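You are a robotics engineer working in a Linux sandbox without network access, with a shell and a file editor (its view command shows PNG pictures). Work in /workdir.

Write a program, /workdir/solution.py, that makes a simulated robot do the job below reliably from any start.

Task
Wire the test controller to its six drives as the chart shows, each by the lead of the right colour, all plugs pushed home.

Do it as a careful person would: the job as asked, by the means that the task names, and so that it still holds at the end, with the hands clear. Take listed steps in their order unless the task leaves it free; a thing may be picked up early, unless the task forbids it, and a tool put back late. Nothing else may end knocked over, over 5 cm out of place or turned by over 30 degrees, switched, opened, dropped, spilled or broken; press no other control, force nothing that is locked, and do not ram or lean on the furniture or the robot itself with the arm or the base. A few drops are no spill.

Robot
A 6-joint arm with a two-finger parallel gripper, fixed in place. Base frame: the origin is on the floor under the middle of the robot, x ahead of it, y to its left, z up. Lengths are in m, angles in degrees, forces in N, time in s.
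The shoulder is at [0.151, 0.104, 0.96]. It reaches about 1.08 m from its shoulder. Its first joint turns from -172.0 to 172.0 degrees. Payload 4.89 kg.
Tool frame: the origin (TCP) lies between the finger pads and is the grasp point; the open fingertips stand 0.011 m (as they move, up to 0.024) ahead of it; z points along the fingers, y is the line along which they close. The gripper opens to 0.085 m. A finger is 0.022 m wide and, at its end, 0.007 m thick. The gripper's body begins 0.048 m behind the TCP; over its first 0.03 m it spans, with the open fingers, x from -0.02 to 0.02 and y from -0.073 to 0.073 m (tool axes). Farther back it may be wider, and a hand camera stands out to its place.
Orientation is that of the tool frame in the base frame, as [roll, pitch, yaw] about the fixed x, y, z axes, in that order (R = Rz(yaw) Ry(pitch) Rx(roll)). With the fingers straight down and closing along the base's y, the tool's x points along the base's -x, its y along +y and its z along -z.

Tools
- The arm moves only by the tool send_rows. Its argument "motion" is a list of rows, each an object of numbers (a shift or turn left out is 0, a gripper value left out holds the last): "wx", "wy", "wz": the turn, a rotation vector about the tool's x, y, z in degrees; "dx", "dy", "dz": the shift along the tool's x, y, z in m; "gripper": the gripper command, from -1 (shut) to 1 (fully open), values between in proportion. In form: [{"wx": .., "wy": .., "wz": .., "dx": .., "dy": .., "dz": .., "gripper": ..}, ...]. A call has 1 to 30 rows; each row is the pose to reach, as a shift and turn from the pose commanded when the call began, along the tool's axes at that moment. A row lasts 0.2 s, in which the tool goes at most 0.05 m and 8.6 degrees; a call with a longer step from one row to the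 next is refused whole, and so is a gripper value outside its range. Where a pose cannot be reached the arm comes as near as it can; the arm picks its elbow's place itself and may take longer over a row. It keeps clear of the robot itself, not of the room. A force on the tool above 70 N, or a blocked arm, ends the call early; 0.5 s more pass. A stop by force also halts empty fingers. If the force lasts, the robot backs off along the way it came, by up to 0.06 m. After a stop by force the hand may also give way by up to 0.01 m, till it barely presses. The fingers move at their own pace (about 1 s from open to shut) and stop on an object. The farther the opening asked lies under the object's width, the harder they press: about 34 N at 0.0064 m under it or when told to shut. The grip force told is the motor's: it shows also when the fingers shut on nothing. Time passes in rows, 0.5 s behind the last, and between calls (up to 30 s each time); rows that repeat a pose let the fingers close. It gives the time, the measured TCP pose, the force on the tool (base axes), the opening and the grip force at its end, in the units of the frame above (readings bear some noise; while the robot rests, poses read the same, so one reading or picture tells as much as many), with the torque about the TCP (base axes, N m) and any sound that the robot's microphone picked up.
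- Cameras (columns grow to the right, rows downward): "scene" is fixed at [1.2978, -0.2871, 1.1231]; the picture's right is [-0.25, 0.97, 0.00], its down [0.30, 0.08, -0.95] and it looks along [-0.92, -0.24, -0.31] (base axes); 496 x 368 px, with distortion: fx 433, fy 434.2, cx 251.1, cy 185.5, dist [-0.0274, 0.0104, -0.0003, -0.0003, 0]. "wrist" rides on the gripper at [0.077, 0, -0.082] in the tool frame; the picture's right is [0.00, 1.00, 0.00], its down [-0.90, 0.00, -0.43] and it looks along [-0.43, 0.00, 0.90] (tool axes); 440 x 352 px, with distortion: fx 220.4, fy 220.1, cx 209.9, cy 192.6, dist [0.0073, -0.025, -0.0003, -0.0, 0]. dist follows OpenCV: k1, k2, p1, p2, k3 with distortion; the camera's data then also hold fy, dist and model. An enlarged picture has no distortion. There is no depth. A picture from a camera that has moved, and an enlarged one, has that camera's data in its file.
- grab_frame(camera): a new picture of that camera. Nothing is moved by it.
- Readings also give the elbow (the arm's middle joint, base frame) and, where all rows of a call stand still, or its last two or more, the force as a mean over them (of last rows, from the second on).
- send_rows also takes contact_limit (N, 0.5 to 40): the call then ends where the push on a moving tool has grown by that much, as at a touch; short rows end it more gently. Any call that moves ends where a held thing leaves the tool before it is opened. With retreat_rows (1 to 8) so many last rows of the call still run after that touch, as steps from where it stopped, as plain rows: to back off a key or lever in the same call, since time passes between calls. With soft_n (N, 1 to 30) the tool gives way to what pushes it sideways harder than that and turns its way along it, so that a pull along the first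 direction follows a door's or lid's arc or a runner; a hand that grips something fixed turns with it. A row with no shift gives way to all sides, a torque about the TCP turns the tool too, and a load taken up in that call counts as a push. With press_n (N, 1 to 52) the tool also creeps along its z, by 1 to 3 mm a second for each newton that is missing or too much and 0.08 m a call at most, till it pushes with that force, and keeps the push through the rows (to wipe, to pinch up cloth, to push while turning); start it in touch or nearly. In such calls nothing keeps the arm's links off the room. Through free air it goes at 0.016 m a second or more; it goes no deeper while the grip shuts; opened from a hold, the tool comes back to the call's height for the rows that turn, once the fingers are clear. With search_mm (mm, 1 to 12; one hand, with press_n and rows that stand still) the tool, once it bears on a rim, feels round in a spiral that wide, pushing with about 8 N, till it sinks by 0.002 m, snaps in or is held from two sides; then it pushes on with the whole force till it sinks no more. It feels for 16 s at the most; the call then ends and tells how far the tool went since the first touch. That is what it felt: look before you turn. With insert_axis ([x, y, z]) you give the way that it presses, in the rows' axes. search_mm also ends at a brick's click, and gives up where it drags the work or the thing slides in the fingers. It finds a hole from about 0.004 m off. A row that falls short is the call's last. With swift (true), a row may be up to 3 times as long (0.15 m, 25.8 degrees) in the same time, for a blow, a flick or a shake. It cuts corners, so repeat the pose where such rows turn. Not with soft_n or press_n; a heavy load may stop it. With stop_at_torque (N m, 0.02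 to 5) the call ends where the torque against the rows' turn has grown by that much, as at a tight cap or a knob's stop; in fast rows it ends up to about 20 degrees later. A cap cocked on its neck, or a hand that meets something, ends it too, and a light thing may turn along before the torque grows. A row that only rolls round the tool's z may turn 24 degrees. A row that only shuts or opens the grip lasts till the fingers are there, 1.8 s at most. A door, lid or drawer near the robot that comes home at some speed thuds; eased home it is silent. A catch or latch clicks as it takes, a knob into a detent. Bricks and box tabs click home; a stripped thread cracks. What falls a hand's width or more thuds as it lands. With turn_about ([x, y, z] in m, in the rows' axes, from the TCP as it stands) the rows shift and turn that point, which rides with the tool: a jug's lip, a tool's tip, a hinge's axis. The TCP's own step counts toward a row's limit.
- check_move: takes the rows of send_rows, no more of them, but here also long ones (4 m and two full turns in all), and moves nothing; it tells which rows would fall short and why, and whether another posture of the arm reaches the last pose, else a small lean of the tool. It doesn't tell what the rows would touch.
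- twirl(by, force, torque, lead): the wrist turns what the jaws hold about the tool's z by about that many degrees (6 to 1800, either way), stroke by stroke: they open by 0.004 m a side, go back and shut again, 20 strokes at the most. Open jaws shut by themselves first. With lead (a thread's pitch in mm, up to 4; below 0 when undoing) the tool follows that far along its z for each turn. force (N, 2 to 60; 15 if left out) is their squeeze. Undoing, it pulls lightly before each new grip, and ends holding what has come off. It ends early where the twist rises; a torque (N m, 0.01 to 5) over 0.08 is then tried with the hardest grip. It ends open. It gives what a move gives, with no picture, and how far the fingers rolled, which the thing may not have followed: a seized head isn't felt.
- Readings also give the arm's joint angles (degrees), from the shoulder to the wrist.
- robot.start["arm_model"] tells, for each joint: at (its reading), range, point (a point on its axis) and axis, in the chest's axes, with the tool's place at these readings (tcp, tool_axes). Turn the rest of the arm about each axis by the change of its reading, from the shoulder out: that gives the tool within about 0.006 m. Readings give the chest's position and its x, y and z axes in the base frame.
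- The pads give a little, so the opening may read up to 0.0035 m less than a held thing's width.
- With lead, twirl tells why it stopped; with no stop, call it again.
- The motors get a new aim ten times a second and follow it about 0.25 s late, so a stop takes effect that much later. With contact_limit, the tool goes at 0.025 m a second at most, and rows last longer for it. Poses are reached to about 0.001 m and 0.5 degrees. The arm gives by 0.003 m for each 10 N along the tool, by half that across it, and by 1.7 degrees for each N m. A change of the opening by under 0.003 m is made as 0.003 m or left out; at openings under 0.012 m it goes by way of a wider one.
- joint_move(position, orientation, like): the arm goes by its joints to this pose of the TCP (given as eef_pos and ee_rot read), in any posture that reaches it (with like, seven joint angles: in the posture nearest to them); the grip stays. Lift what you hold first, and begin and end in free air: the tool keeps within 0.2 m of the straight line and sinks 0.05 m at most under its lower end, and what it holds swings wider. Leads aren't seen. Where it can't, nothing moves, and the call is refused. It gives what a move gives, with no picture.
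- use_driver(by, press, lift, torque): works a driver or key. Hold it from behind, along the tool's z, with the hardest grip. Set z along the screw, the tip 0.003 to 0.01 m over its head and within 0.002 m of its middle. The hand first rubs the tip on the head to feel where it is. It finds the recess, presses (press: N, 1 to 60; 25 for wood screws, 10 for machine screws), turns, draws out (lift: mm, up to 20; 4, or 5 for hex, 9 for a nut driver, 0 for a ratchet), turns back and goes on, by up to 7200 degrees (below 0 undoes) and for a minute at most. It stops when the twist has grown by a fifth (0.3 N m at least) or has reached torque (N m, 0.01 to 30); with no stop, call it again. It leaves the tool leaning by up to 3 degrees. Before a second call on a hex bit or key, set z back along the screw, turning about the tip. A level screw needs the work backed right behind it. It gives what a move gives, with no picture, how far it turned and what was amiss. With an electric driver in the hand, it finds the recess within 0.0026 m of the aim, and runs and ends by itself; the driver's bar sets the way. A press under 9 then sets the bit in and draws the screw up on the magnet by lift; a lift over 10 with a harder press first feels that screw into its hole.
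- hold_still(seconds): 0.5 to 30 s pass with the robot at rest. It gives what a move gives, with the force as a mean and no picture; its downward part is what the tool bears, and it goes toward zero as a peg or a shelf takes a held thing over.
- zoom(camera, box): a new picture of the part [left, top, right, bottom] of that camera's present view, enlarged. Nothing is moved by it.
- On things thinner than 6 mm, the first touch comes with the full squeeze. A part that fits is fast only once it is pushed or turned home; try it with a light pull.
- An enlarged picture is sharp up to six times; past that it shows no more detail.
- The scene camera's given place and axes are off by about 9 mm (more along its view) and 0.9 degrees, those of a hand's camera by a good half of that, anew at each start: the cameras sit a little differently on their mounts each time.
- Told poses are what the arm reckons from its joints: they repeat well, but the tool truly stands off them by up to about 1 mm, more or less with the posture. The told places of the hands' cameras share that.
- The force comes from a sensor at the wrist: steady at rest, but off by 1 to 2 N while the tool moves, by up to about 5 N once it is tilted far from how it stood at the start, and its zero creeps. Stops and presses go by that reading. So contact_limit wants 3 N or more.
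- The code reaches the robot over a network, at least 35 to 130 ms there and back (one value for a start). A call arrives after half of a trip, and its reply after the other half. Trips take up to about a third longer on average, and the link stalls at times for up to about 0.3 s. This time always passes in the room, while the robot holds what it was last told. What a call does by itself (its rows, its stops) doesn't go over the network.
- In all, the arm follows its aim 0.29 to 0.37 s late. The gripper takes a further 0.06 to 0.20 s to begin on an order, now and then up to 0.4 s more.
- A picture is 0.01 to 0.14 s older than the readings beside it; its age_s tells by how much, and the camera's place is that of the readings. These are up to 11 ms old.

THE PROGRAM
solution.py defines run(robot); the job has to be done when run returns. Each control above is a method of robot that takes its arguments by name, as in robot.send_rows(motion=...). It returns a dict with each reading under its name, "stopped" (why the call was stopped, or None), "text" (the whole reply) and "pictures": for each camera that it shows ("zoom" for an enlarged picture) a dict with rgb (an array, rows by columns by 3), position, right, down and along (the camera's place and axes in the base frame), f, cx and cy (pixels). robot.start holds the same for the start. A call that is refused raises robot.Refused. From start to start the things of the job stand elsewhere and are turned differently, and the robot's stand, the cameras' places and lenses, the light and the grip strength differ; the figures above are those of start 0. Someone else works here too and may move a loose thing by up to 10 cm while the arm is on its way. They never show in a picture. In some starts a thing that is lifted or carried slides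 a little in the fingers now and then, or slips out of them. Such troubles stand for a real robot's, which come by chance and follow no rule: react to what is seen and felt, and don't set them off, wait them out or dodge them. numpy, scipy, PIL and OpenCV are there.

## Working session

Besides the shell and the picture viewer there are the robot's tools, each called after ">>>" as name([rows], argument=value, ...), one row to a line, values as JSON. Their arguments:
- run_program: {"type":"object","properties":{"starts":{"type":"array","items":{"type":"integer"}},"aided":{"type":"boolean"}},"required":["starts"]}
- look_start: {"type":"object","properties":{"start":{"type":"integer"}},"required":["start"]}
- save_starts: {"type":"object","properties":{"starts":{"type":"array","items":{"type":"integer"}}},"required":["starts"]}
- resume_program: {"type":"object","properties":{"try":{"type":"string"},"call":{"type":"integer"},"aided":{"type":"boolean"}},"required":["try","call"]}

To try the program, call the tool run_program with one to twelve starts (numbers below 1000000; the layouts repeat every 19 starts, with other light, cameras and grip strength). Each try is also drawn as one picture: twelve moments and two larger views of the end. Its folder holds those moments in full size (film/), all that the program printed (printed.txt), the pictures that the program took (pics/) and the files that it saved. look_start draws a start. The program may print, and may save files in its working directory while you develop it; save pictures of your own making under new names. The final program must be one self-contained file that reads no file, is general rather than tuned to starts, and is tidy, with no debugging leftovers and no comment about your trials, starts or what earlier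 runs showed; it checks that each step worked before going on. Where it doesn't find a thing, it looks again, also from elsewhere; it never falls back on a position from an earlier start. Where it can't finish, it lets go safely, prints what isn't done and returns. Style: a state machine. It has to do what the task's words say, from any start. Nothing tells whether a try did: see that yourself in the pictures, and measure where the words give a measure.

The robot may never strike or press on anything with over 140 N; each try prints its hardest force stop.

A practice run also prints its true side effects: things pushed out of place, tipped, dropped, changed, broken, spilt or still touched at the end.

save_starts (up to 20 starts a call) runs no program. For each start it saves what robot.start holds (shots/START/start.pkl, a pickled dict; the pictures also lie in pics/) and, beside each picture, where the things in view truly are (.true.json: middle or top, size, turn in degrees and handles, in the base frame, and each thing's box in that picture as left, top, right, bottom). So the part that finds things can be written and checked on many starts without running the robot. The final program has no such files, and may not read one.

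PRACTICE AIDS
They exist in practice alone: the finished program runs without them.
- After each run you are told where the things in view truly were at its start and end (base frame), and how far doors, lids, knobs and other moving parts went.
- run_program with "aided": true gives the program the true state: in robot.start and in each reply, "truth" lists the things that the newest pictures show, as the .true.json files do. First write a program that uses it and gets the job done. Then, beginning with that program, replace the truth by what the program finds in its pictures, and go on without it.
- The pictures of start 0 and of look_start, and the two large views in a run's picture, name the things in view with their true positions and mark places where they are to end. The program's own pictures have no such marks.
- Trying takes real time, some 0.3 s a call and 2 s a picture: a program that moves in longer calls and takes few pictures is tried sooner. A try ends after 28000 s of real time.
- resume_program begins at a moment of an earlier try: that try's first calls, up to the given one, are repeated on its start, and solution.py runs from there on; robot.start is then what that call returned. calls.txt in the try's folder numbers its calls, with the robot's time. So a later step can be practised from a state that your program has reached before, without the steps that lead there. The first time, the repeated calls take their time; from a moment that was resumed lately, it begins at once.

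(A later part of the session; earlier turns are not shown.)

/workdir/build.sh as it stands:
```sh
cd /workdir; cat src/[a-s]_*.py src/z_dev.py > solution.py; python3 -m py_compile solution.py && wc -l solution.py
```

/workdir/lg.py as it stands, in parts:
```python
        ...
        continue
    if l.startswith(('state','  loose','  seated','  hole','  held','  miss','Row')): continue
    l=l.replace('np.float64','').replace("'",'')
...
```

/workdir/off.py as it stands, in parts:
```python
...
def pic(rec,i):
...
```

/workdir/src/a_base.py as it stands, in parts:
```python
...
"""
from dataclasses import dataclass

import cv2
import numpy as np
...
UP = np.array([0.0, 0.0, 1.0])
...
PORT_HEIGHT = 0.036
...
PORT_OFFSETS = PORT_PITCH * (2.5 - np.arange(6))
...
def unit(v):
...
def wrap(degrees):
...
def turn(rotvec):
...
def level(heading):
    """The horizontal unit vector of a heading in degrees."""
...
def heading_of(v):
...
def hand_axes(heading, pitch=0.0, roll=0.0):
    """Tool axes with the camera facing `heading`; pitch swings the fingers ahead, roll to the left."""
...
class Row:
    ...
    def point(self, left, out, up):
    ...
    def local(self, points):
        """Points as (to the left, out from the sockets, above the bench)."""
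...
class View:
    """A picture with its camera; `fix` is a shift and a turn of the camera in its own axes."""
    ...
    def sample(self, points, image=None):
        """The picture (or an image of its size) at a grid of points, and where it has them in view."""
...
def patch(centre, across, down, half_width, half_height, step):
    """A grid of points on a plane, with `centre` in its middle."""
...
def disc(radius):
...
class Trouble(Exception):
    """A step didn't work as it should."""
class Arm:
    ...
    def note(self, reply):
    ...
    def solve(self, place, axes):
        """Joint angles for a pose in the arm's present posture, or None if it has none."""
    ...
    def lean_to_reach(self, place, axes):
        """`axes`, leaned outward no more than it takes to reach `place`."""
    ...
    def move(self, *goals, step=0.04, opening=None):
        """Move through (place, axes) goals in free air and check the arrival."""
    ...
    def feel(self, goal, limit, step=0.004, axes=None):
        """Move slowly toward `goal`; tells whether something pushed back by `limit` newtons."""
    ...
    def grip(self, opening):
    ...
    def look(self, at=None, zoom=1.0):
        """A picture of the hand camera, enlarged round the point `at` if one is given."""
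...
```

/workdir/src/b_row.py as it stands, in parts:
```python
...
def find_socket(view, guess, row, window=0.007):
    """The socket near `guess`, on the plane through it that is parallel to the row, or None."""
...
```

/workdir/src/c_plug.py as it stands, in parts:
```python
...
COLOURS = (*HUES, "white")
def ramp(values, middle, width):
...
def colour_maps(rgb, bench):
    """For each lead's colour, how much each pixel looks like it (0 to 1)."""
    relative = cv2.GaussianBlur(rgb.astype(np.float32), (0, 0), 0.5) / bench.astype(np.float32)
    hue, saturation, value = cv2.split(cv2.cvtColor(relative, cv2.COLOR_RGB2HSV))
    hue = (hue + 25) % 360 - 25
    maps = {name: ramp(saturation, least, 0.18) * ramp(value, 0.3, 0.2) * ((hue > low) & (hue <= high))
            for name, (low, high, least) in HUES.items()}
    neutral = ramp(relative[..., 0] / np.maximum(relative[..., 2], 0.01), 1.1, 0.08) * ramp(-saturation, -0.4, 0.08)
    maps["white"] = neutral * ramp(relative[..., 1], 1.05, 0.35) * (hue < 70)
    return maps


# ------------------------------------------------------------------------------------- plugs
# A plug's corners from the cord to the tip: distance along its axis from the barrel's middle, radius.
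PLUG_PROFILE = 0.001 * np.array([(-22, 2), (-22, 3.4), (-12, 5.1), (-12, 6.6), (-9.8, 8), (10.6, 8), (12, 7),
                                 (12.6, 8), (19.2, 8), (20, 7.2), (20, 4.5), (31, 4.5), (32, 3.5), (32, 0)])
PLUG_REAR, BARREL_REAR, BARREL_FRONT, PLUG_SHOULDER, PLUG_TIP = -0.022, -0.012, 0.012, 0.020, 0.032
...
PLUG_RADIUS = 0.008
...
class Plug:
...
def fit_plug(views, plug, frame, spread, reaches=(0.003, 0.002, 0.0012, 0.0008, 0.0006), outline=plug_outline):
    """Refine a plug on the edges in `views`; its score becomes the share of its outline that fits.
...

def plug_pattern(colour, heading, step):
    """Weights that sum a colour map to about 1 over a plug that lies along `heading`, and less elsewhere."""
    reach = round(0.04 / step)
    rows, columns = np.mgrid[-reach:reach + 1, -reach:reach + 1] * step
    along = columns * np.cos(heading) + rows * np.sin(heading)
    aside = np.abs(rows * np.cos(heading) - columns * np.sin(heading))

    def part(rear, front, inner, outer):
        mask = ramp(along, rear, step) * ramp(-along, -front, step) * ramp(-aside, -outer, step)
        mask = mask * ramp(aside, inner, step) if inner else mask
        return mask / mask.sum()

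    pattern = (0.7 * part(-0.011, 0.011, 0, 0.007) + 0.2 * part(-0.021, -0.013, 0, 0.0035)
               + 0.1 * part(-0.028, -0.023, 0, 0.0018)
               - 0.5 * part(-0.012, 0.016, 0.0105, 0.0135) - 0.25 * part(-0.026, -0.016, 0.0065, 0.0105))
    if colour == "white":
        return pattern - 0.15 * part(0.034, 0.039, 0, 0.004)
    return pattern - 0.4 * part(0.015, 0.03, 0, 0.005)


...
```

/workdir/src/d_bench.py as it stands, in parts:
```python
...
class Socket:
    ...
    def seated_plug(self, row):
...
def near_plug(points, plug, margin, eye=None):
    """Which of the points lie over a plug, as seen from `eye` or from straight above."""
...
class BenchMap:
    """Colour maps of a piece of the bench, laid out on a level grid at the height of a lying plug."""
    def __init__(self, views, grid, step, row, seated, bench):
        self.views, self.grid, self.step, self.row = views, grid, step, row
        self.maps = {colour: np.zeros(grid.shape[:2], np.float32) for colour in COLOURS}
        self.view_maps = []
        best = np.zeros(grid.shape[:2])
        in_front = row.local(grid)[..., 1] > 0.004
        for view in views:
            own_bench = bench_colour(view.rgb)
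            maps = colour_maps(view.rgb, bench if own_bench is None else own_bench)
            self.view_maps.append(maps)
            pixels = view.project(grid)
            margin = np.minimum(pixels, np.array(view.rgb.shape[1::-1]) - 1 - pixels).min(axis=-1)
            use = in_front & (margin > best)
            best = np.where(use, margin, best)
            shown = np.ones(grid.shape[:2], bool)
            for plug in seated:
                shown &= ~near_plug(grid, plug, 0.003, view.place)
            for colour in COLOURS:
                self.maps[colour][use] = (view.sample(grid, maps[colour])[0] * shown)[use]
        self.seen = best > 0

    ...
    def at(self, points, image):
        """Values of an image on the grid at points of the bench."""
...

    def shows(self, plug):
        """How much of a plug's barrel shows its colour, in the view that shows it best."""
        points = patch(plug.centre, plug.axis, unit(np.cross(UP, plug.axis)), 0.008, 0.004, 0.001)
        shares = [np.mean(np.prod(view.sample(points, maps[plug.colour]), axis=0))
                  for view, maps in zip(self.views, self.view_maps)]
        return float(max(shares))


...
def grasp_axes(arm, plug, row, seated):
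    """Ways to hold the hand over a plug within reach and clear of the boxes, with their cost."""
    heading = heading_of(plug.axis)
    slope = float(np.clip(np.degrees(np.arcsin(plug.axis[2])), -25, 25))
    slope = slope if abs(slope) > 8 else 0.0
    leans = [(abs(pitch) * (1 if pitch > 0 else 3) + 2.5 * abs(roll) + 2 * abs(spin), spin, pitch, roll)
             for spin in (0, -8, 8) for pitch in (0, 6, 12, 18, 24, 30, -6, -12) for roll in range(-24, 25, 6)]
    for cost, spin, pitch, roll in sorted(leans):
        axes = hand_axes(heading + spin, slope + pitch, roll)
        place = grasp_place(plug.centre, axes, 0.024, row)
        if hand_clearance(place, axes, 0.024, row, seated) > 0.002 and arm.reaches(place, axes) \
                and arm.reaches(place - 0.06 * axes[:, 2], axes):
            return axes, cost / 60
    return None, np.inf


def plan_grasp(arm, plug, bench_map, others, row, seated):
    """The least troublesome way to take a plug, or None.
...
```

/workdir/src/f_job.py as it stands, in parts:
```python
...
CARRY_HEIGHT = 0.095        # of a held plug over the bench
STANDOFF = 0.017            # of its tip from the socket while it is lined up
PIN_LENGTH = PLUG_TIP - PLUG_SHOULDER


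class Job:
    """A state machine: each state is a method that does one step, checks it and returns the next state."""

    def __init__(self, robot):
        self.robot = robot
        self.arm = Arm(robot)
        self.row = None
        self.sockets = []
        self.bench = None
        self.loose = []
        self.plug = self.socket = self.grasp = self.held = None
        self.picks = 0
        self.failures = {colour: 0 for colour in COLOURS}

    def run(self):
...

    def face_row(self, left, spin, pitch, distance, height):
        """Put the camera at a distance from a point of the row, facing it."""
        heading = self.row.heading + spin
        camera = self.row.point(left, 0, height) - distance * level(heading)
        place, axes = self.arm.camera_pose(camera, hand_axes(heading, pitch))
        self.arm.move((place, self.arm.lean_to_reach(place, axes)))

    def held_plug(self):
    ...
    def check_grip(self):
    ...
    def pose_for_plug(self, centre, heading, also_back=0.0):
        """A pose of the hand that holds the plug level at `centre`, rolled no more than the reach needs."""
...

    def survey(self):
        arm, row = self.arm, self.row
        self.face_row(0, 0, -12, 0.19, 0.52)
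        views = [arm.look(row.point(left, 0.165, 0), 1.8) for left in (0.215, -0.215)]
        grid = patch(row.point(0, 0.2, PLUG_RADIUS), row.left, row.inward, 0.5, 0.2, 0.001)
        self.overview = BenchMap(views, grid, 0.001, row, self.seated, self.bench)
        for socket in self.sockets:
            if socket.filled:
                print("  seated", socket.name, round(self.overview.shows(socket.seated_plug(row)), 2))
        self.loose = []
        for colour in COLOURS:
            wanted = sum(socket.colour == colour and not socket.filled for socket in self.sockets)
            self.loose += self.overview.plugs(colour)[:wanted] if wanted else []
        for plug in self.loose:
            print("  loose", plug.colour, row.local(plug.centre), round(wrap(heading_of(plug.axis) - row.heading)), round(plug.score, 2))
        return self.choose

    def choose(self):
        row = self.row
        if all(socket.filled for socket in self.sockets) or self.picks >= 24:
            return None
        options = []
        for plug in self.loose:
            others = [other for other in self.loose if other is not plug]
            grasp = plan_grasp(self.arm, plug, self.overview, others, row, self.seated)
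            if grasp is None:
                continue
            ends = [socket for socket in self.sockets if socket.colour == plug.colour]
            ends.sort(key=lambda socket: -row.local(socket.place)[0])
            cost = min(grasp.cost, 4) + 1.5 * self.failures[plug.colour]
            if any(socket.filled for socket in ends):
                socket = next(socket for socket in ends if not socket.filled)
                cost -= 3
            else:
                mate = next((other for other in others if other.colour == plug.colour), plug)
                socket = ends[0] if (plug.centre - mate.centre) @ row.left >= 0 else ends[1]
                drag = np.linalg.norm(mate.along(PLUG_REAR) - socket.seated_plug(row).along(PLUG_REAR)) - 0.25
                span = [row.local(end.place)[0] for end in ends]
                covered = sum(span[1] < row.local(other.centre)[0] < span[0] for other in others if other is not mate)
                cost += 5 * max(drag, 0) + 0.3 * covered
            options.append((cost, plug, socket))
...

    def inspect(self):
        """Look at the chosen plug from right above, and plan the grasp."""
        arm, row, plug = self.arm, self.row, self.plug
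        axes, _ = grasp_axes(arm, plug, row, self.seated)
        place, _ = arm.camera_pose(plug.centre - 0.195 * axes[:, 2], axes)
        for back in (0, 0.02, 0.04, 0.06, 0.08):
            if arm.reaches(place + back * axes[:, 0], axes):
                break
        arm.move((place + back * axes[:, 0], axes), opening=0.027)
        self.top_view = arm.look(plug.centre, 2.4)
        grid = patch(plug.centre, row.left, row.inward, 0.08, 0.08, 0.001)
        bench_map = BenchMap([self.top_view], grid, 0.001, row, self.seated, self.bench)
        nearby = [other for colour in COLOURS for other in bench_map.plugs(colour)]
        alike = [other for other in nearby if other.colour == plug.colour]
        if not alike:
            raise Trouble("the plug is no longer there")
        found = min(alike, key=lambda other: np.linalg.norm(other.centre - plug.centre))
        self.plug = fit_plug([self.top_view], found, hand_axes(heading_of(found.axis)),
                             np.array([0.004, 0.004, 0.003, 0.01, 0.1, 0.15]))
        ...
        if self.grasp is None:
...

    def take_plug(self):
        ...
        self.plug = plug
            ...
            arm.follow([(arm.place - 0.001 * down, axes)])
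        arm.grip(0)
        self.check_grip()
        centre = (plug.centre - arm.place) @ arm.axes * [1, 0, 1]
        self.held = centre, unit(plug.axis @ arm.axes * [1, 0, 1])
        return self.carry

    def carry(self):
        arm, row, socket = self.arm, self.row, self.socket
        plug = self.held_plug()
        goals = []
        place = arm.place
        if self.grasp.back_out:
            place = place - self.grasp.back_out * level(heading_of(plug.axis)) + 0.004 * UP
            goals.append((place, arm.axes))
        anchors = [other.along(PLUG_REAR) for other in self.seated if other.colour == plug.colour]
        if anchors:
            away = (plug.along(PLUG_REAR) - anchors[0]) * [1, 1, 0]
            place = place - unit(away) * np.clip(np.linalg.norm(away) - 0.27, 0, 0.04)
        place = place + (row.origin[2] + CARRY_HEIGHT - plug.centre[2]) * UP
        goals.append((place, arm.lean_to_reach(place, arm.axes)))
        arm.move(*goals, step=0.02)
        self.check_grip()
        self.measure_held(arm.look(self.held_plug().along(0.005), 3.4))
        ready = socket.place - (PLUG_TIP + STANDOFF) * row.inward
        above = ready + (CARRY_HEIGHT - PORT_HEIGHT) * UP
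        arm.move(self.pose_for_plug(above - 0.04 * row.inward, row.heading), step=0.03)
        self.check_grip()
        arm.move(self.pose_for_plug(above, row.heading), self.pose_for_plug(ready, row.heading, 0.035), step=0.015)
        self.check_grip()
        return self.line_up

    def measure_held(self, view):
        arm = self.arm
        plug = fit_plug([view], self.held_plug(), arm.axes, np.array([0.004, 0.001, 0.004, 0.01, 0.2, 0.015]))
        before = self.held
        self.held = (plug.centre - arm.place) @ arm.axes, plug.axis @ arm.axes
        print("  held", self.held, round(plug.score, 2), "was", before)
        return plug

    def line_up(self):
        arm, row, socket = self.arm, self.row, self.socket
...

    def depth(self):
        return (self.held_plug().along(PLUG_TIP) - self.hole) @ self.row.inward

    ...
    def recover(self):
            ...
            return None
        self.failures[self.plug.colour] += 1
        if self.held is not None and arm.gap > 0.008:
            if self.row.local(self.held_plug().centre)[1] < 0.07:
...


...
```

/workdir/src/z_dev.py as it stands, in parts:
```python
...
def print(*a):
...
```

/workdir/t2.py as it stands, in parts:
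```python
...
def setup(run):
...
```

```bash
cd /workdir && python3 - <<'E'
p='src/c_plug.py'; s=open(p).read()
s=s.replace("(-9.8, 8)","(-10.6, 8)")
s=s.replace('''    maps["white"] = neutral * ramp(relative[..., 1], 1.05, 0.35) * (hue < 70)
''','''    maps["white"] = neutral * ramp(relative[..., 1], 1.05, 0.35) * (hue < 70)
    _, saturation, value = cv2.split(cv2.cvtColor(cv2.GaussianBlur(relative, (0, 0), 1.2), cv2.COLOR_RGB2HSV))
    maps["bare"] = np.float32((saturation < 0.13) & (value > 0.55))
''')
s=s.replace('''    """For each lead's colour, how much each pixel looks like it (0 to 1)."""''','''    """For each lead's colour and for the bare bench, how much each pixel looks like it (0 to 1)."""''')
s=s.replace('''def plug_pattern(''','''def fit_held_plug(view, expected, hand):
    """The plug between the fingers; it is sought farther afield if it isn't as expected."""
    spread = np.array([0.004, 0.0015, 0.004, 0.01, 0.2, 0.015])
    best = fit_plug([view], expected, hand, spread, outline=held_outline)
    if best.score < 0.72:
        for along, down, pitch in product((0, -0.005, 0.005, -0.01, 0.01), (0, -0.005, 0.005), (0, -0.3, 0.3)):
            start = Plug(expected.colour, expected.along(along) + down * hand[:, 2],
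                         turn(pitch * hand[:, 1]) @ expected.axis)
            found = fit_plug([view], start, hand, spread, outline=held_outline)
            best = found if found.score > best.score + 0.03 else best
    return best


def plug_pattern(''')
open(p,'w').write(s)
p='src/a_base.py'; s=open(p).read()
s=s.replace("from dataclasses import dataclass\n","from dataclasses import dataclass\nfrom itertools import permutations, product\n")
open(p,'w').write(s)
p='src/d_bench.py'; s=open(p).read()
s=s.replace("self.maps = {colour: np.zeros(grid.shape[:2], np.float32) for colour in COLOURS}","self.maps = {kind: np.zeros(grid.shape[:2], np.float32) for kind in (*COLOURS, \"bare\")}")
s=s.replace('''            for colour in COLOURS:
                self.maps[colour][use] = (view.sample(grid, maps[colour])[0] * shown)[use]
''','''            for kind, image in self.maps.items():
                image[use] = (view.sample(grid, maps[kind])[0] * shown)[use]
''')
s=s.replace('''    def shows(self, plug):''','''    def edge_distance(self):
        """How far each cell lies inside the rim of the bench's top."""
        bare = cv2.morphologyEx(np.uint8(self.maps["bare"] > 0.5), cv2.MORPH_OPEN, disc(round(0.008 / self.step)))
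        labels, _ = ndimage.label(cv2.dilate(bare, disc(round(0.012 / self.step))))
        top = np.zeros_like(bare)
        if bare.any():
            main = np.uint8(labels == np.bincount(labels[bare > 0]).argmax()) * bare
            cv2.fillConvexPoly(top, cv2.convexHull(cv2.findNonZero(main)), 1)
        return ndimage.distance_transform_edt(np.pad(top, 1))[1:-1, 1:-1] * self.step

    def lead_mask(self, colour, loose):
        """The cells that show a lead, without the metal of other plugs, which may look white."""
        mask = self.maps[colour] > 0.5
        for plug in loose:
            if colour == "white" != plug.colour:
                mask &= ~near_plug(self.grid, plug, 0.003)
        labels, _ = ndimage.label(mask)
        return mask & (np.bincount(labels.ravel())[labels] * self.step ** 2 > 80e-6)

    def room(self, colour, loose):
        """How far each cell lies from anything but the lead of that colour."""
        own = cv2.dilate(np.uint8(self.lead_mask(colour, loose)), disc(round(0.007 / self.step))) > 0
        for plug in loose:
            if plug.colour == colour:
                own |= near_plug(self.grid, plug, 0.01)
        taken = cv2.morphologyEx(np.uint8((self.maps["bare"] < 0.5) & ~own), cv2.MORPH_OPEN, disc(2))
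        return ndimage.distance_transform_edt(taken == 0) * self.step

    def crossings(self, loose):
        """The pairs of colours (lower, upper) of which the one lead passes under the other."""
        masks = {colour: self.lead_mask(colour, loose) for colour in COLOURS}
        gaps = {colour: (cv2.morphologyEx(np.uint8(mask), cv2.MORPH_CLOSE, disc(round(0.012 / self.step))) > 0) & ~mask
                for colour, mask in masks.items()}
        hidden = {(lower, upper): np.sum(gaps[lower] & masks[upper]) * self.step ** 2
                  for lower, upper in permutations(COLOURS, 2)}
        return {(lower, upper) for (lower, upper), area in hidden.items() if area > 8e-6 + 2 * hidden[upper, lower]}

    def shows(self, plug):''')
s=s.replace("for spin in (0, -8, 8) for pitch","for spin in (0, -9, 9) for pitch")
open(p,'w').write(s)
E
cat > src/e_plan.py <<'E'


# ---------------------------------------------------------------------- the order of the work

SET_ASIDE_OUT = 0.205       # this far from the row, a plug is clear of the cords that hang between sockets


def under_drape(plug, ends, row):
    """Whether a cord between the sockets `ends` comes to lie over a plug, or to shut it in."""
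    low, high = sorted(row.local(end.place)[0] for end in ends)
    left, out, _ = row.local([plug.along(PLUG_SHOULDER), plug.along(PLUG_REAR)]).T
    inset = np.minimum(high - left, left - low)
    return bool(np.any((inset > -0.03) & (out < np.clip(0.09 + 0.75 * inset, 0.09, 0.16))))


def order_costs(free_plugs, leads, crossings, row):
    """For each lead, the least trouble in wiring all of them if it goes first.

    It is trouble if an earlier lead covers a later one's plugs, or is pulled from under a later one.
    """
    covered = {(colour, other): np.array([under_drape(plug, leads[other], row) for plug in plugs], bool)
               for colour, plugs in free_plugs.items() for other in free_plugs}
    costs = {}
    for order in permutations(free_plugs):
        cost = 0.0
        for index, colour in enumerate(order):
            hidden = np.any([covered[colour, other] for other in order[:index]], axis=0)
            cost += 1.0 if np.all(hidden) else 0.25 * np.any(hidden)
            cost += 0.6 * any((colour, other) in crossings for other in order[index + 1:])
        costs[order[0]] = min(cost, costs.get(order[0], np.inf))
    return costs


def crowding(bench_map, room, edges, centres, axes):
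    """A cost for plugs that lie at `centres`: of being near other things or near the rim of the bench."""
    body = centres[:, None] + np.array([-0.04, -0.02, 0.0, 0.02, 0.035])[:, None] * axes[:, None]
    return (np.maximum(0.05 - bench_map.at(body, room).min(axis=1), 0) / 0.025) ** 2 / 2 \
        + (np.maximum(0.085 - bench_map.at(centres, edges), 0) / 0.015) ** 2 / 2


def spots_on_bench(row):
    left, out = np.meshgrid(np.arange(-0.42, 0.421, 0.01), np.arange(0.1, 0.231, 0.01))
    return row.origin + np.column_stack([left.ravel(), out.ravel(), np.full(left.size, PLUG_RADIUS)]) @ row.axes


def plan_landing(arm, ends, bench_map, room, edges, row):
    """Which socket of a lead to fill first and where its other plug is to lie then, with the cost of that."""
    spots = spots_on_bench(row)
    left, out, _ = row.local(spots).T
    plans = []
    for first, second in permutations(ends):
        away = (spots - first.seated_plug(row).centre) * [1, 1, 0]
        span = np.linalg.norm(away, axis=1)
        costs = (crowding(bench_map, room, edges, spots, unit(away)) + 8 * np.abs(0.33 - span) + 100 * (span > 0.34)
                 + 100 * (away @ (second.place - first.place) <= 0) + 15 * np.maximum(0.19 - out, 0))
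        for index in np.argsort(costs)[:40:4]:
            axes = hand_axes(heading_of(away[index]))
            joints = arm.solve(spots[index] + 0.02 * UP, axes)
            awkward = 1.5 if joints is None else max(abs(np.degrees(joints[5])) - 140, 0) / 30
            plans.append((costs[index] + awkward, first, spots[index]))
    return min(plans, key=lambda plan: plan[0])


def plan_resting_place(arm, plug, anchor, bench_map, room, edges, row):
    """Where to lay a plug down well out from the row, near its present place and within its cord's reach."""
    spots = spots_on_bench(row)
    left, out, _ = row.local(spots).T
    costs = (crowding(bench_map, room, edges, spots, np.tile(row.inward, (len(spots), 1)))
             + 60 * np.abs(SET_ASIDE_OUT - out) + 15 * np.abs(left - row.local(plug.along(-0.04))[0]))
    if anchor is not None:
        costs += 100 * np.maximum(np.linalg.norm(spots - anchor, axis=1) - 0.3, 0)
    return spots[costs.argmin()]
E
python3 - <<'E'
p='/workdir/src/f_job.py'; s=open(p).read()
a=s.index("    def survey(self):"); b=s.index("    def inspect(self):")
s=s[:a]+'''    def survey(self):
        """Look at the whole bench: which sockets are filled, and where the loose plugs lie."""
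        arm, row = self.arm, self.row
        self.face_row(0, 0, -12, 0.19, 0.52)
        views = [arm.look(row.point(left, 0.165, 0), 1.8) for left in (0.215, -0.215)]
        grid = patch(row.point(0, 0.2, PLUG_RADIUS), row.left, row.inward, 0.5, 0.2, 0.001)
        self.overview = BenchMap(views, grid, 0.001, row, self.seated, self.bench)
        for socket in self.sockets:
            if socket.filled and self.overview.shows(socket.seated_plug(row)) < 0.3:
                print("  came out", socket.name)
                socket.filled = False
                self.overview = BenchMap(views, grid, 0.001, row, self.seated, self.bench)
        self.edges = self.overview.edge_distance()
        self.loose = []
        for colour in COLOURS:
            wanted = sum(not end.filled for end in self.ends(colour))
            self.loose += self.overview.plugs(colour)[:wanted] if wanted else []
        for plug in self.loose:
            print("  loose", plug.colour, row.local(plug.centre), round(wrap(heading_of(plug.axis) - row.heading)), round(plug.score, 2))
        return self.choose

    def choose(self):
        """Pick the next plug: the second one of a begun lead, one that is about to be covered, or a first one."""
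        row = self.row
        if all(socket.filled for socket in self.sockets) or self.picks >= MOST_PICKS:
            return None
        self.picks += 1
        leads = {colour: self.ends(colour) for colour in COLOURS}
        filled = {colour: sum(end.filled for end in ends) for colour, ends in leads.items()}
        options = {}
        for plug in self.loose:
            grasp = plan_grasp(self.arm, plug, self.overview, [other for other in self.loose if other is not plug], row, self.seated)
            if grasp is not None:
                shut_in = any(under_drape(plug, ends, row) for colour, ends in leads.items() if filled[colour] == 2)
                failures = sum(np.linalg.norm(place - plug.centre) < 0.015 for place in self.failed_places)
                options.setdefault(plug.colour, []).append((min(grasp.cost, 4) + 0.8 * shut_in + 1.5 * failures, plug))
        easiest = {colour: min(plugs, key=lambda option: option[0]) for colour, plugs in options.items()}
        if not easiest:
            return None
        self.socket = self.landing = None
        begun = [colour for colour in easiest if filled[colour] == 1]
        if begun:
            _, self.plug = min((easiest[colour] for colour in begun), key=lambda option: option[0])
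            self.socket = next(end for end in leads[self.plug.colour] if not end.filled)
            print("  chose", self.plug.colour, row.local(self.plug.centre), "->", self.socket.name)
            return self.inspect
        free = {colour: [plug for cost, plug in plugs if cost < easiest[colour][0] + 0.7] for colour, plugs in options.items()}
        crossings = self.overview.crossings(self.loose)
        costs = order_costs(free, leads, crossings, row)
        landings = {colour: plan_landing(self.arm, leads[colour], self.overview, self.overview.room(colour, self.loose), self.edges, row)
                    for colour in free}
        print("  order", {c[:2]: (round(costs[c], 2), round(easiest[c][0], 2), round(float(landings[c][0]), 2)) for c in free}, crossings)
        colour = min(free, key=lambda colour: costs[colour] + 0.5 * easiest[colour][0] + 0.3 * landings[colour][0])
        for other, plugs in free.items():
            if other != colour and self.set_aside_counts[other] < 2 and all(under_drape(plug, leads[colour], row) for plug in plugs):
                self.set_aside_counts[other] += 1
                self.plug = max(plugs, key=lambda plug: row.local(plug.centre)[1])
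                print("  chose", self.plug.colour, row.local(self.plug.centre), "-> aside")
                return self.inspect
        self.plug = easiest[colour][1]
        _, self.socket, self.landing = landings[colour]
        print("  chose", self.plug.colour, row.local(self.plug.centre), "->", self.socket.name, row.local(self.landing))
        return self.inspect

'''+s[b:]
a=s.index("        arm.grip(0)\n        self.check_grip()"); b=s.index("    def depth(self):")
s=s[:a]+'''        arm.grip(0)
        self.check_grip()
        self.note_hold(plug)
        if grasp.back_out:
            arm.move((arm.place - grasp.back_out * level(heading_of(plug.axis)) + 0.004 * UP, axes), step=0.01)
        if self.socket is None:
            return self.set_aside
        return self.carry if self.landing is None else self.lay_out

    def note_hold(self, plug):
        """Work out how the plug sits in the fingers from how it lay, and keep a picture's measure to compare with."""
        arm = self.arm
        height = self.row.local(plug.centre)[2] - PLUG_RADIUS
        if abs(height) < 0.0013 and abs(plug.axis[2]) < 0.06:
            plug = Plug(plug.colour, plug.centre - height * UP, level(heading_of(plug.axis)))
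        self.held = (plug.centre - arm.place) @ arm.axes * [1, 0, 1], unit(plug.axis @ arm.axes * [1, 0, 1])
        self.as_taken = None
        self.measure_held(arm.look(self.held_plug().along(0.012), 3.1))

    def measure_held(self, view):
        """Follow any slide of the plug since it was taken; the fingers alone set its place sideways."""
        arm = self.arm
        seen = fit_held_plug(view, self.held_plug(), arm.axes)
        if seen.score < 0.4:
            raise Trouble("the plug isn't seen between the fingers")
        now = np.array([seen.centre - arm.place, seen.axis]) @ arm.axes
        across_sight = np.cross(unit(seen.centre - view.place) @ arm.axes, [0, 1.0, 0])

        def differs(change, slack):
            shifts = change[0] + np.array([[PLUG_REAR], [PLUG_TIP]]) * change[1]
            return np.abs(shifts @ across_sight).max() > slack or np.abs(shifts[:, ::2]).max() > 3 * slack

        if self.as_taken is None:
            self.as_taken = now if differs(now - self.held, 0.0025) else np.array(self.held), now
        pose, measure = self.as_taken
        centre, axis = pose + (now - measure) * differs(now - measure, 0.0009)
        before = self.held
        self.held = np.array([centre[0], now[0, 1], centre[2]]), unit(axis * [1, 0, 1])
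        print("  held", self.held, round(seen.score, 2), "was", before, "seen", now[0], now[1])
        if differs(now - measure, 0.0009): print("  slid", 1000 * (now - measure)[0], np.degrees((now - measure)[1, 2]))

    def raised(self, height):
        """The hand's pose with the held plug straight up at a height over the bench."""
        place = self.arm.place + (height - self.row.local(self.held_plug().centre)[2]) * UP
        return place, self.arm.lean_to_reach(place, self.arm.axes)

    def set_aside(self):
        """Lay the held plug down well out from the row."""
        arm, row, plug = self.arm, self.row, self.held_plug()
        anchor = next((other.centre for other in self.seated if other.colour == plug.colour), None)
        room = self.overview.room(plug.colour, self.loose)
        spot = plan_resting_place(arm, plug, anchor, self.overview, room, self.edges, row)
        print("  aside", row.local(spot))
        height = max(row.local(plug.centre)[2], 0.03)
        arm.move(self.raised(height), self.pose_for_plug(spot + (height - PLUG_RADIUS) * UP, row.heading),
                 self.pose_for_plug(spot + 0.012 * UP, row.heading), step=0.02)
        arm.feel(arm.place - 0.014 * UP, 4)
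        return self.let_go

    def lay_out(self):
        """Lift the lead clear of the others, and lay it down so that its other plug lands on a free spot."""
        arm, row = self.arm, self.row
        above = self.socket.place - (PLUG_TIP + STANDOFF + 0.015) * row.inward + (CARRY_HEIGHT - PORT_HEIGHT) * UP
        away = unit((self.landing - above) * [1, 1, 0])
        touch = self.landing + 0.03 * away
        start = touch + HANG_BACK * row.inward
        left, out, _ = row.local(self.held_plug().centre)
        lifted = row.point(left, 0.12, HANG_HEIGHT + 0.06)
        arm.move(self.raised(0.1), self.pose_for_plug(lifted, row.heading), step=0.025)
        self.check_grip()
        goals = [np.r_[start[:2], lifted[2]]]
        for angle in np.radians(np.arange(0, 91, 15)):
            goal = start + np.sin(angle) * (above - start)
            goals.append(np.r_[goal[:2], above[2] + np.cos(angle) * (HANG_HEIGHT - CARRY_HEIGHT)])
        arm.move(self.pose_for_plug(goals[0], row.heading), step=0.03)
        self.check_grip()
        arm.move(*(self.pose_for_plug(goal, row.heading) for goal in goals[1:]), step=0.025)
        self.check_grip()
        return self.lower

    def carry(self):
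        """Bring a lead's second plug over its socket, never farther from the first than it lay."""
        arm, row = self.arm, self.row
        plug = self.held_plug()
        anchor = next(other.along(PLUG_REAR) for other in self.seated if other.colour == plug.colour)
        away = (plug.along(PLUG_REAR) - anchor) * [1, 1, 0]
        place, axes = self.raised(CARRY_HEIGHT)
        place = place - unit(away) * np.clip(np.linalg.norm(away) - 0.27, 0, 0.04)
        above = self.socket.place - (PLUG_TIP + STANDOFF + 0.04) * row.inward + (CARRY_HEIGHT - PORT_HEIGHT) * UP
        arm.move((place, axes), self.pose_for_plug(above, row.heading), step=0.025)
        self.check_grip()
        return self.lower

    def lower(self):
        arm, row = self.arm, self.row
        ready = self.socket.place - (PLUG_TIP + STANDOFF) * row.inward
        above = ready + (CARRY_HEIGHT - PORT_HEIGHT) * UP
        arm.move(self.pose_for_plug(above, row.heading), self.pose_for_plug(ready, row.heading, 0.035), step=0.015)
        self.check_grip()
        return self.line_up

    def line_up(self):
        arm, row, socket = self.arm, self.row, self.socket
        for _ in range(4):
            view = arm.look(self.held_plug().along(0.012), 3.1)
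            self.measure_held(view)
            plug = self.held_plug()
            hole = find_socket(view, socket.place, row, 0.004)
            print("  hole", None if hole is None else row.axes @ (hole - socket.place))
            self.hole = socket.place + (0 if hole is None else (hole - socket.place) @ row.left) * row.left
            miss = row.axes @ (self.hole - STANDOFF * row.inward - plug.along(PLUG_TIP))
            tilt = np.degrees(np.arccos(plug.axis @ row.inward))
            print("  miss", miss, tilt)
            if np.linalg.norm(miss) < 0.003 and tilt < 4:
                return self.push_home
            arm.move(self.pose_for_plug(self.hole - (PLUG_TIP + STANDOFF) * row.inward, row.heading, 0.035), step=0.01)
            self.check_grip()
        raise Trouble("the plug can't be lined up")

'''+s[b:]
s=s.replace('''PIN_LENGTH = PLUG_TIP - PLUG_SHOULDER
''','''PIN_LENGTH = PLUG_TIP - PLUG_SHOULDER
HANG_HEIGHT = 0.35          # a lead that is held by one plug hangs down this far,
HANG_BACK = 0.09            # and its other plug hangs this far behind the held one
MOST_PICKS = 22
''')
s=s.replace("        self.failures = {colour: 0 for colour in COLOURS}\n","        self.failed_places = []\n        self.set_aside_counts = {colour: 0 for colour in COLOURS}\n")
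s=s.replace("        self.failures[self.plug.colour] += 1\n","        self.failed_places.append(self.plug.centre)\n")
s=s.replace('''    def face_row(''','''    def ends(self, colour):
        return [socket for socket in self.sockets if socket.colour == colour]

    def face_row(''',1)
open(p,'w').write(s)
E
bash build.sh
cat > t8.py <<'E'
from t2 import *
import time
for run,s in [('008_start22',22),('008_start26',26),('008_start27',27),('008_start32',32),('008_start35',35)]:
    r,P,row,fix=setup(run)
    class R: start=r[0][2]
    j=Job(R); j.arm.note(r[P[-2]-1][2]); j.row=row; j.bench=np.array([120,140,150.])
    j.sockets = [Socket(name, row.point(left, 0, PORT_HEIGHT)) for name, left in zip("ABCDEF", PORT_OFFSETS)]
    for socket, colour, left in zip(j.sockets[:6], ("red", "orange", "green", "purple", "yellow", "white"),(0.37, -0.2, 0.285, -0.285, 0.2, -0.37)):
        socket.colour = colour; j.sockets.append(Socket("drive " + colour, row.point(left, 0, PORT_HEIGHT), colour))
    vs=[View(pic(r,i),fix) for i in P[-2:]]
    j.face_row=lambda *a:0; j.arm.look=lambda *a: vs.pop(0)
    t=time.time(); j.survey(); t1=time.time(); j.choose(); print(round(t1-t,1),round(time.time()-t1,1))
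E
python3 t8.py | grep -v loose
```

```text
1414 solution.py
  order {'re': (np.float64(2.1), np.float64(0.0), 0.88), 'or': (np.float64(3.0), np.float64(0.0), 0.33), 'ye': (np.float64(1.85), np.float64(0.0), 0.7), 'gr': (np.float64(3.6), np.float64(0.0), 1.17), 'pu': (np.float64(2.25), np.float64(0.0), 1.17), 'wh': (np.float64(2.0), np.float64(0.0), 0.07)} {('green', 'white')}
  chose orange [-0.328  0.058  0.008] -> aside
1.4 0.7
  order {'re': (np.float64(2.6), np.float64(0.0), 0.77), 'or': (np.float64(2.85), np.float64(0.0), 1.59), 'ye': (np.float64(1.6), np.float64(0.0), 0.02), 'gr': (np.float64(2.6), np.float64(0.0), 0.33), 'pu': (np.float64(2.25), np.float64(0.2), 1.8), 'wh': (np.float64(2.0), np.float64(0.0), 0.11)} {('green', 'white')}
  chose white [-0.086  0.101  0.008] -> aside
1.3 0.9
  order {'re': (np.float64(2.5), np.float64(0.0), 0.9), 'or': (np.float64(3.0), np.float64(0.0), 1.15), 'ye': (np.float64(2.6), np.float64(0.0), 0.45), 'gr': (np.float64(3.6), np.float64(0.0), 1.12), 'pu': (np.float64(2.5), np.float64(0.2), 1.7), 'wh': (np.float64(2.25), np.float64(0.0), 0.01)} {('green', 'white')}
  chose orange [-0.319  0.109  0.008] -> aside
1.2 0.8
  order {'re': (np.float64(1.0), np.float64(0.0), 0.84), 'or': (np.float64(2.25), np.float64(0.0), 0.03), 'ye': (np.float64(1.25), np.float64(0.0), 0.62), 'gr': (np.float64(3.0), np.float64(0.0), 0.85), 'pu': (np.float64(1.85), np.float64(0.0), 0.25), 'wh': (np.float64(1.0), np.float64(0.0), 0.55)} {('purple', 'red')}
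  chose orange [-0.316  0.108  0.008] -> aside
1.5 0.7
  order {'re': (np.float64(3.25), np.float64(0.0), 0.31), 'or': (np.float64(3.0), np.float64(0.0), 1.02), 'ye': (np.float64(3.2), np.float64(0.0), 1.13), 'gr': (np.float64(3.6), np.float64(0.0), 0.01), 'pu': (np.float64(3.1), np.float64(0.0), 0.19), 'wh': (np.float64(2.25), np.float64(0.0), 0.64)} {('yellow', 'white'), ('green', 'white')}
  chose orange [-0.312  0.074  0.008] -> aside
1.2 0.7
```

```bash
cd /workdir && python3 - <<'E'
p='src/d_bench.py'; s=open(p).read()
s=s.replace('''        mask = self.maps[colour] > 0.5
        for plug in loose:''','''        mask = (self.maps[colour] > 0.5) & (np.abs(self.row.local(self.grid)[..., 0]) < 0.45)
        for plug in loose:''')
open(p,'w').write(s)
p='src/f_job.py'; s=open(p).read()
s=s.replace("(round(costs[c], 2), round(easiest[c][0], 2), round(float(landings[c][0]), 2))","(round(float(costs[c]), 2), round(float(easiest[c][0]), 2), round(float(landings[c][0]), 2))")
s=s.replace("MOST_PICKS = 22","MOST_PICKS = 18")
open(p,'w').write(s)
E
sed -i "s/'  miss','Row'/'  miss','Row','  order'/" lg.py; bash build.sh
```

```text
1414 solution.py
```

>>> run_program(starts=[0,3,7,13])

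```text
start 0: the program ran to its end; ended at 490 s after 315 calls; force stops 0; side effects: none; picture: runs/011_start0/film.png
truly, at the start (base frame, m): red lead middle [0.61, -0.352, 0.743]; red plug middle [0.647, -0.459, 0.748], turned -174.0 degrees; red plug middle [0.595, -0.465, 0.748], turned -174.0 degrees; green lead middle [0.356, -0.459, 0.743]; green plug middle [0.329, -0.569, 0.748], turned 153.0 degrees; green plug middle [0.283, -0.546, 0.748], turned 153.0 degrees; yellow lead middle [0.577, -0.46, 0.743]; yellow plug middle [0.623, -0.566, 0.748], turned 166.0 degrees; yellow plug middle [0.572, -0.553, 0.748], turned 166.0 degrees; orange lead middle [0.225, -0.405, 0.743]; orange plug middle [0.204, -0.516, 0.748], turned 156.0 degrees; orange plug middle [0.157, -0.495, 0.748], turned 156.0 degrees; purple lead middle [0.75, -0.373, 0.743]; purple plug middle [0.8, -0.474, 0.748], turned -167.0 degrees; purple plug middle [0.75, -0.486, 0.748], turned -167.0 degrees; white lead middle [0.452, -0.411, 0.743]
truly, at the end (base frame, m): red lead middle [0.722, -0.521, 0.758]; red plug middle [0.85, -0.605, 0.776], turned -180.0 degrees; red plug middle [0.593, -0.605, 0.776], turned 180.0 degrees; green lead middle [0.633, -0.522, 0.761]; green plug middle [0.765, -0.605, 0.777], turned -179.0 degrees; green plug middle [0.503, -0.605, 0.776], turned 180.0 degrees; yellow lead middle [0.54, -0.531, 0.759]; yellow plug middle [0.68, -0.605, 0.776], turned -180.0 degrees; yellow plug middle [0.413, -0.605, 0.776], turned 180.0 degrees; orange lead middle [0.414, -0.525, 0.76]; orange plug middle [0.547, -0.605, 0.776], turned -180.0 degrees; orange plug middle [0.28, -0.605, 0.776], turned -180.0 degrees; purple lead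 middle [0.327, -0.523, 0.761]; purple plug middle [0.457, -0.605, 0.776], turned -180.0 degrees; purple plug middle [0.195, -0.605, 0.776], turned 180.0 degrees; white lead middle [0.51, -0.351, 0.743]
real 775 s; filled 10 picks 18 t 490.2

start 3: the program ran to its end; ended at 562 s after 354 calls; force stops 0; side effects: none; picture: runs/011_start3/film.png
truly, at the start (base frame, m): red lead middle [0.625, -0.354, 0.744]; red plug middle [0.615, -0.467, 0.748], turned 165.0 degrees; red plug middle [0.576, -0.455, 0.748], turned 168.0 degrees; green lead middle [0.193, -0.455, 0.743]; green plug middle [0.266, -0.538, 0.748], turned -153.0 degrees; green plug middle [0.223, -0.567, 0.748], turned -155.0 degrees; yellow lead middle [0.445, -0.43, 0.743]; yellow plug middle [0.51, -0.526, 0.748], turned -156.0 degrees; yellow plug middle [0.461, -0.54, 0.748], turned -159.0 degrees; orange lead middle [0.108, -0.462, 0.748]; orange plug middle [0.146, -0.567, 0.748], turned 25.0 degrees; orange plug middle [0.101, -0.565, 0.748], turned -11.0 degrees; purple lead middle [0.7, -0.352, 0.744]; purple plug middle [0.76, -0.448, 0.748], turned -160.0 degrees; purple plug middle [0.71, -0.466, 0.748], turned -163.0 degrees; white lead middle [0.358, -0.401, 0.743]
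truly, at the end (base frame, m): red lead middle [0.671, -0.533, 0.758]; red plug middle [0.543, -0.605, 0.776], turned 180.0 degrees; red plug middle [0.8, -0.605, 0.776], turned 180.0 degrees; green lead middle [0.586, -0.525, 0.77]; green plug middle [0.453, -0.605, 0.776], turned 180.0 degrees; green plug middle [0.715, -0.605, 0.776], turned 0.0 degrees; yellow lead middle [0.496, -0.526, 0.756]; yellow plug middle [0.63, -0.605, 0.776], turned 180.0 degrees; yellow plug middle [0.363, -0.605, 0.775], turned 179.0 degrees; orange lead middle [0.363, -0.526, 0.763]; orange plug middle [0.23, -0.605, 0.776], turned 0.0 degrees; orange plug middle [0.498, -0.605, 0.776], turned 0.0 degrees; purple lead middle [0.272, -0.538, 0.767]; purple plug middle [0.145, -0.605, 0.776], turned 180.0 degrees; purple plug middle [0.408, -0.605, 0.776], turned -179.0 degrees; white lead middle [0.188, -0.521, 0.758]
real 927 s; filled 12 picks 18 t 561.6

start 7: the program ran to its end; ended at 524 s after 322 calls; force stops 0; side effects: none; picture: runs/011_start7/film.png
truly, at the start (base frame, m): red lead middle [0.229, 0.652, 0.742]; red plug middle [0.343, 0.647, 0.748], turned -105.0 degrees; red plug middle [0.33, 0.599, 0.748], turned -103.0 degrees; green lead middle [0.292, 0.336, 0.743]; green plug middle [0.399, 0.374, 0.748], turned -83.0 degrees; green plug middle [0.405, 0.323, 0.748], turned -83.0 degrees; yellow lead middle [0.34, 0.557, 0.743]; yellow plug middle [0.45, 0.586, 0.748], turned -89.0 degrees; yellow plug middle [0.451, 0.534, 0.748], turned -89.0 degrees; orange lead middle [0.267, 0.193, 0.743]; orange plug middle [0.364, 0.253, 0.748], turned -71.0 degrees; orange plug middle [0.38, 0.204, 0.748], turned -71.0 degrees; purple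 lead middle [0.343, 0.879, 0.743]; purple plug middle [0.455, 0.899, 0.748], turned -93.0 degrees; purple plug middle [0.452, 0.847, 0.748], turned -93.0 degrees; white lead middle [0.314, 0.476, 0.743]
truly, at the end (base frame, m): red lead middle [0.252, 0.645, 0.743]; red plug middle [0.36, 0.611, 0.748], turned -117.0 degrees; red plug middle [0.349, 0.595, 0.748], turned -105.0 degrees; green lead middle [0.422, 0.682, 0.761]; green plug middle [0.505, 0.815, 0.776], turned -90.0 degrees; green plug middle [0.505, 0.553, 0.776], turned -90.0 degrees; yellow lead middle [0.429, 0.598, 0.764]; yellow plug middle [0.505, 0.463, 0.776], turned -90.0 degrees; yellow plug middle [0.505, 0.73, 0.777], turned 91.0 degrees; orange lead middle [0.428, 0.466, 0.771]; orange plug middle [0.505, 0.33, 0.776], turned -90.0 degrees; orange plug middle [0.505, 0.597, 0.776], turned 90.0 degrees; purple lead middle [0.427, 0.366, 0.761]; purple plug middle [0.505, 0.507, 0.777], turned -88.0 degrees; purple plug middle [0.505, 0.245, 0.776], turned -90.0 degrees; white lead middle [0.426, 0.299, 0.758]
real 838 s; filled 10 picks 18 t 524.3

start 13: the program ran to its end; ended at 440 s after 271 calls; force stops 0; side effects: none; picture: runs/011_start13/film.png
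truly, at the start (base frame, m): red lead middle [0.683, -0.401, 0.746]; red plug middle [0.707, -0.51, 0.748], turned 179.0 degrees; red plug middle [0.655, -0.512, 0.748], turned -180.0 degrees; green lead middle [0.399, -0.333, 0.743]; green plug middle [0.431, -0.447, 0.748], turned -176.0 degrees; green plug middle [0.358, -0.439, 0.748], turned 173.0 degrees; yellow lead middle [0.498, -0.429, 0.743]; yellow plug middle [0.556, -0.527, 0.748], turned -163.0 degrees; yellow plug middle [0.506, -0.542, 0.748], turned -163.0 degrees; orange lead middle [0.115, -0.414, 0.743]; orange plug middle [0.166, -0.516, 0.748], turned -167.0 degrees; orange plug middle [0.115, -0.528, 0.748], turned -167.0 degrees; purple lead middle [0.731, -0.318, 0.742]; purple plug middle [0.773, -0.424, 0.748], turned -171.0 degrees; purple plug middle [0.733, -0.427, 0.749], turned -161.0 degrees; white lead middle [0.374, -0.443, 0.743]
truly, at the end (base frame, m): red lead middle [0.721, -0.521, 0.757]; red plug middle [0.85, -0.605, 0.776], turned -180.0 degrees; red plug middle [0.593, -0.605, 0.776], turned 180.0 degrees; green lead middle [0.634, -0.523, 0.759]; green plug middle [0.765, -0.605, 0.776], turned 180.0 degrees; green plug middle [0.503, -0.605, 0.776], turned 179.0 degrees; yellow lead middle [0.546, -0.526, 0.758]; yellow plug middle [0.68, -0.605, 0.777], turned -180.0 degrees; yellow plug middle [0.413, -0.605, 0.776], turned 180.0 degrees; orange lead middle [0.414, -0.525, 0.761]; orange plug middle [0.547, -0.605, 0.776], turned -180.0 degrees; orange plug middle [0.28, -0.605, 0.776], turned 180.0 degrees; purple lead middle [0.328, -0.523, 0.761]; purple plug middle [0.458, -0.605, 0.776], turned 180.0 degrees; purple plug middle [0.195, -0.605, 0.776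], turned 180.0 degrees; white lead middle [0.238, -0.522, 0.758]
real 735 s; filled 12 picks 13 t 439.5
```

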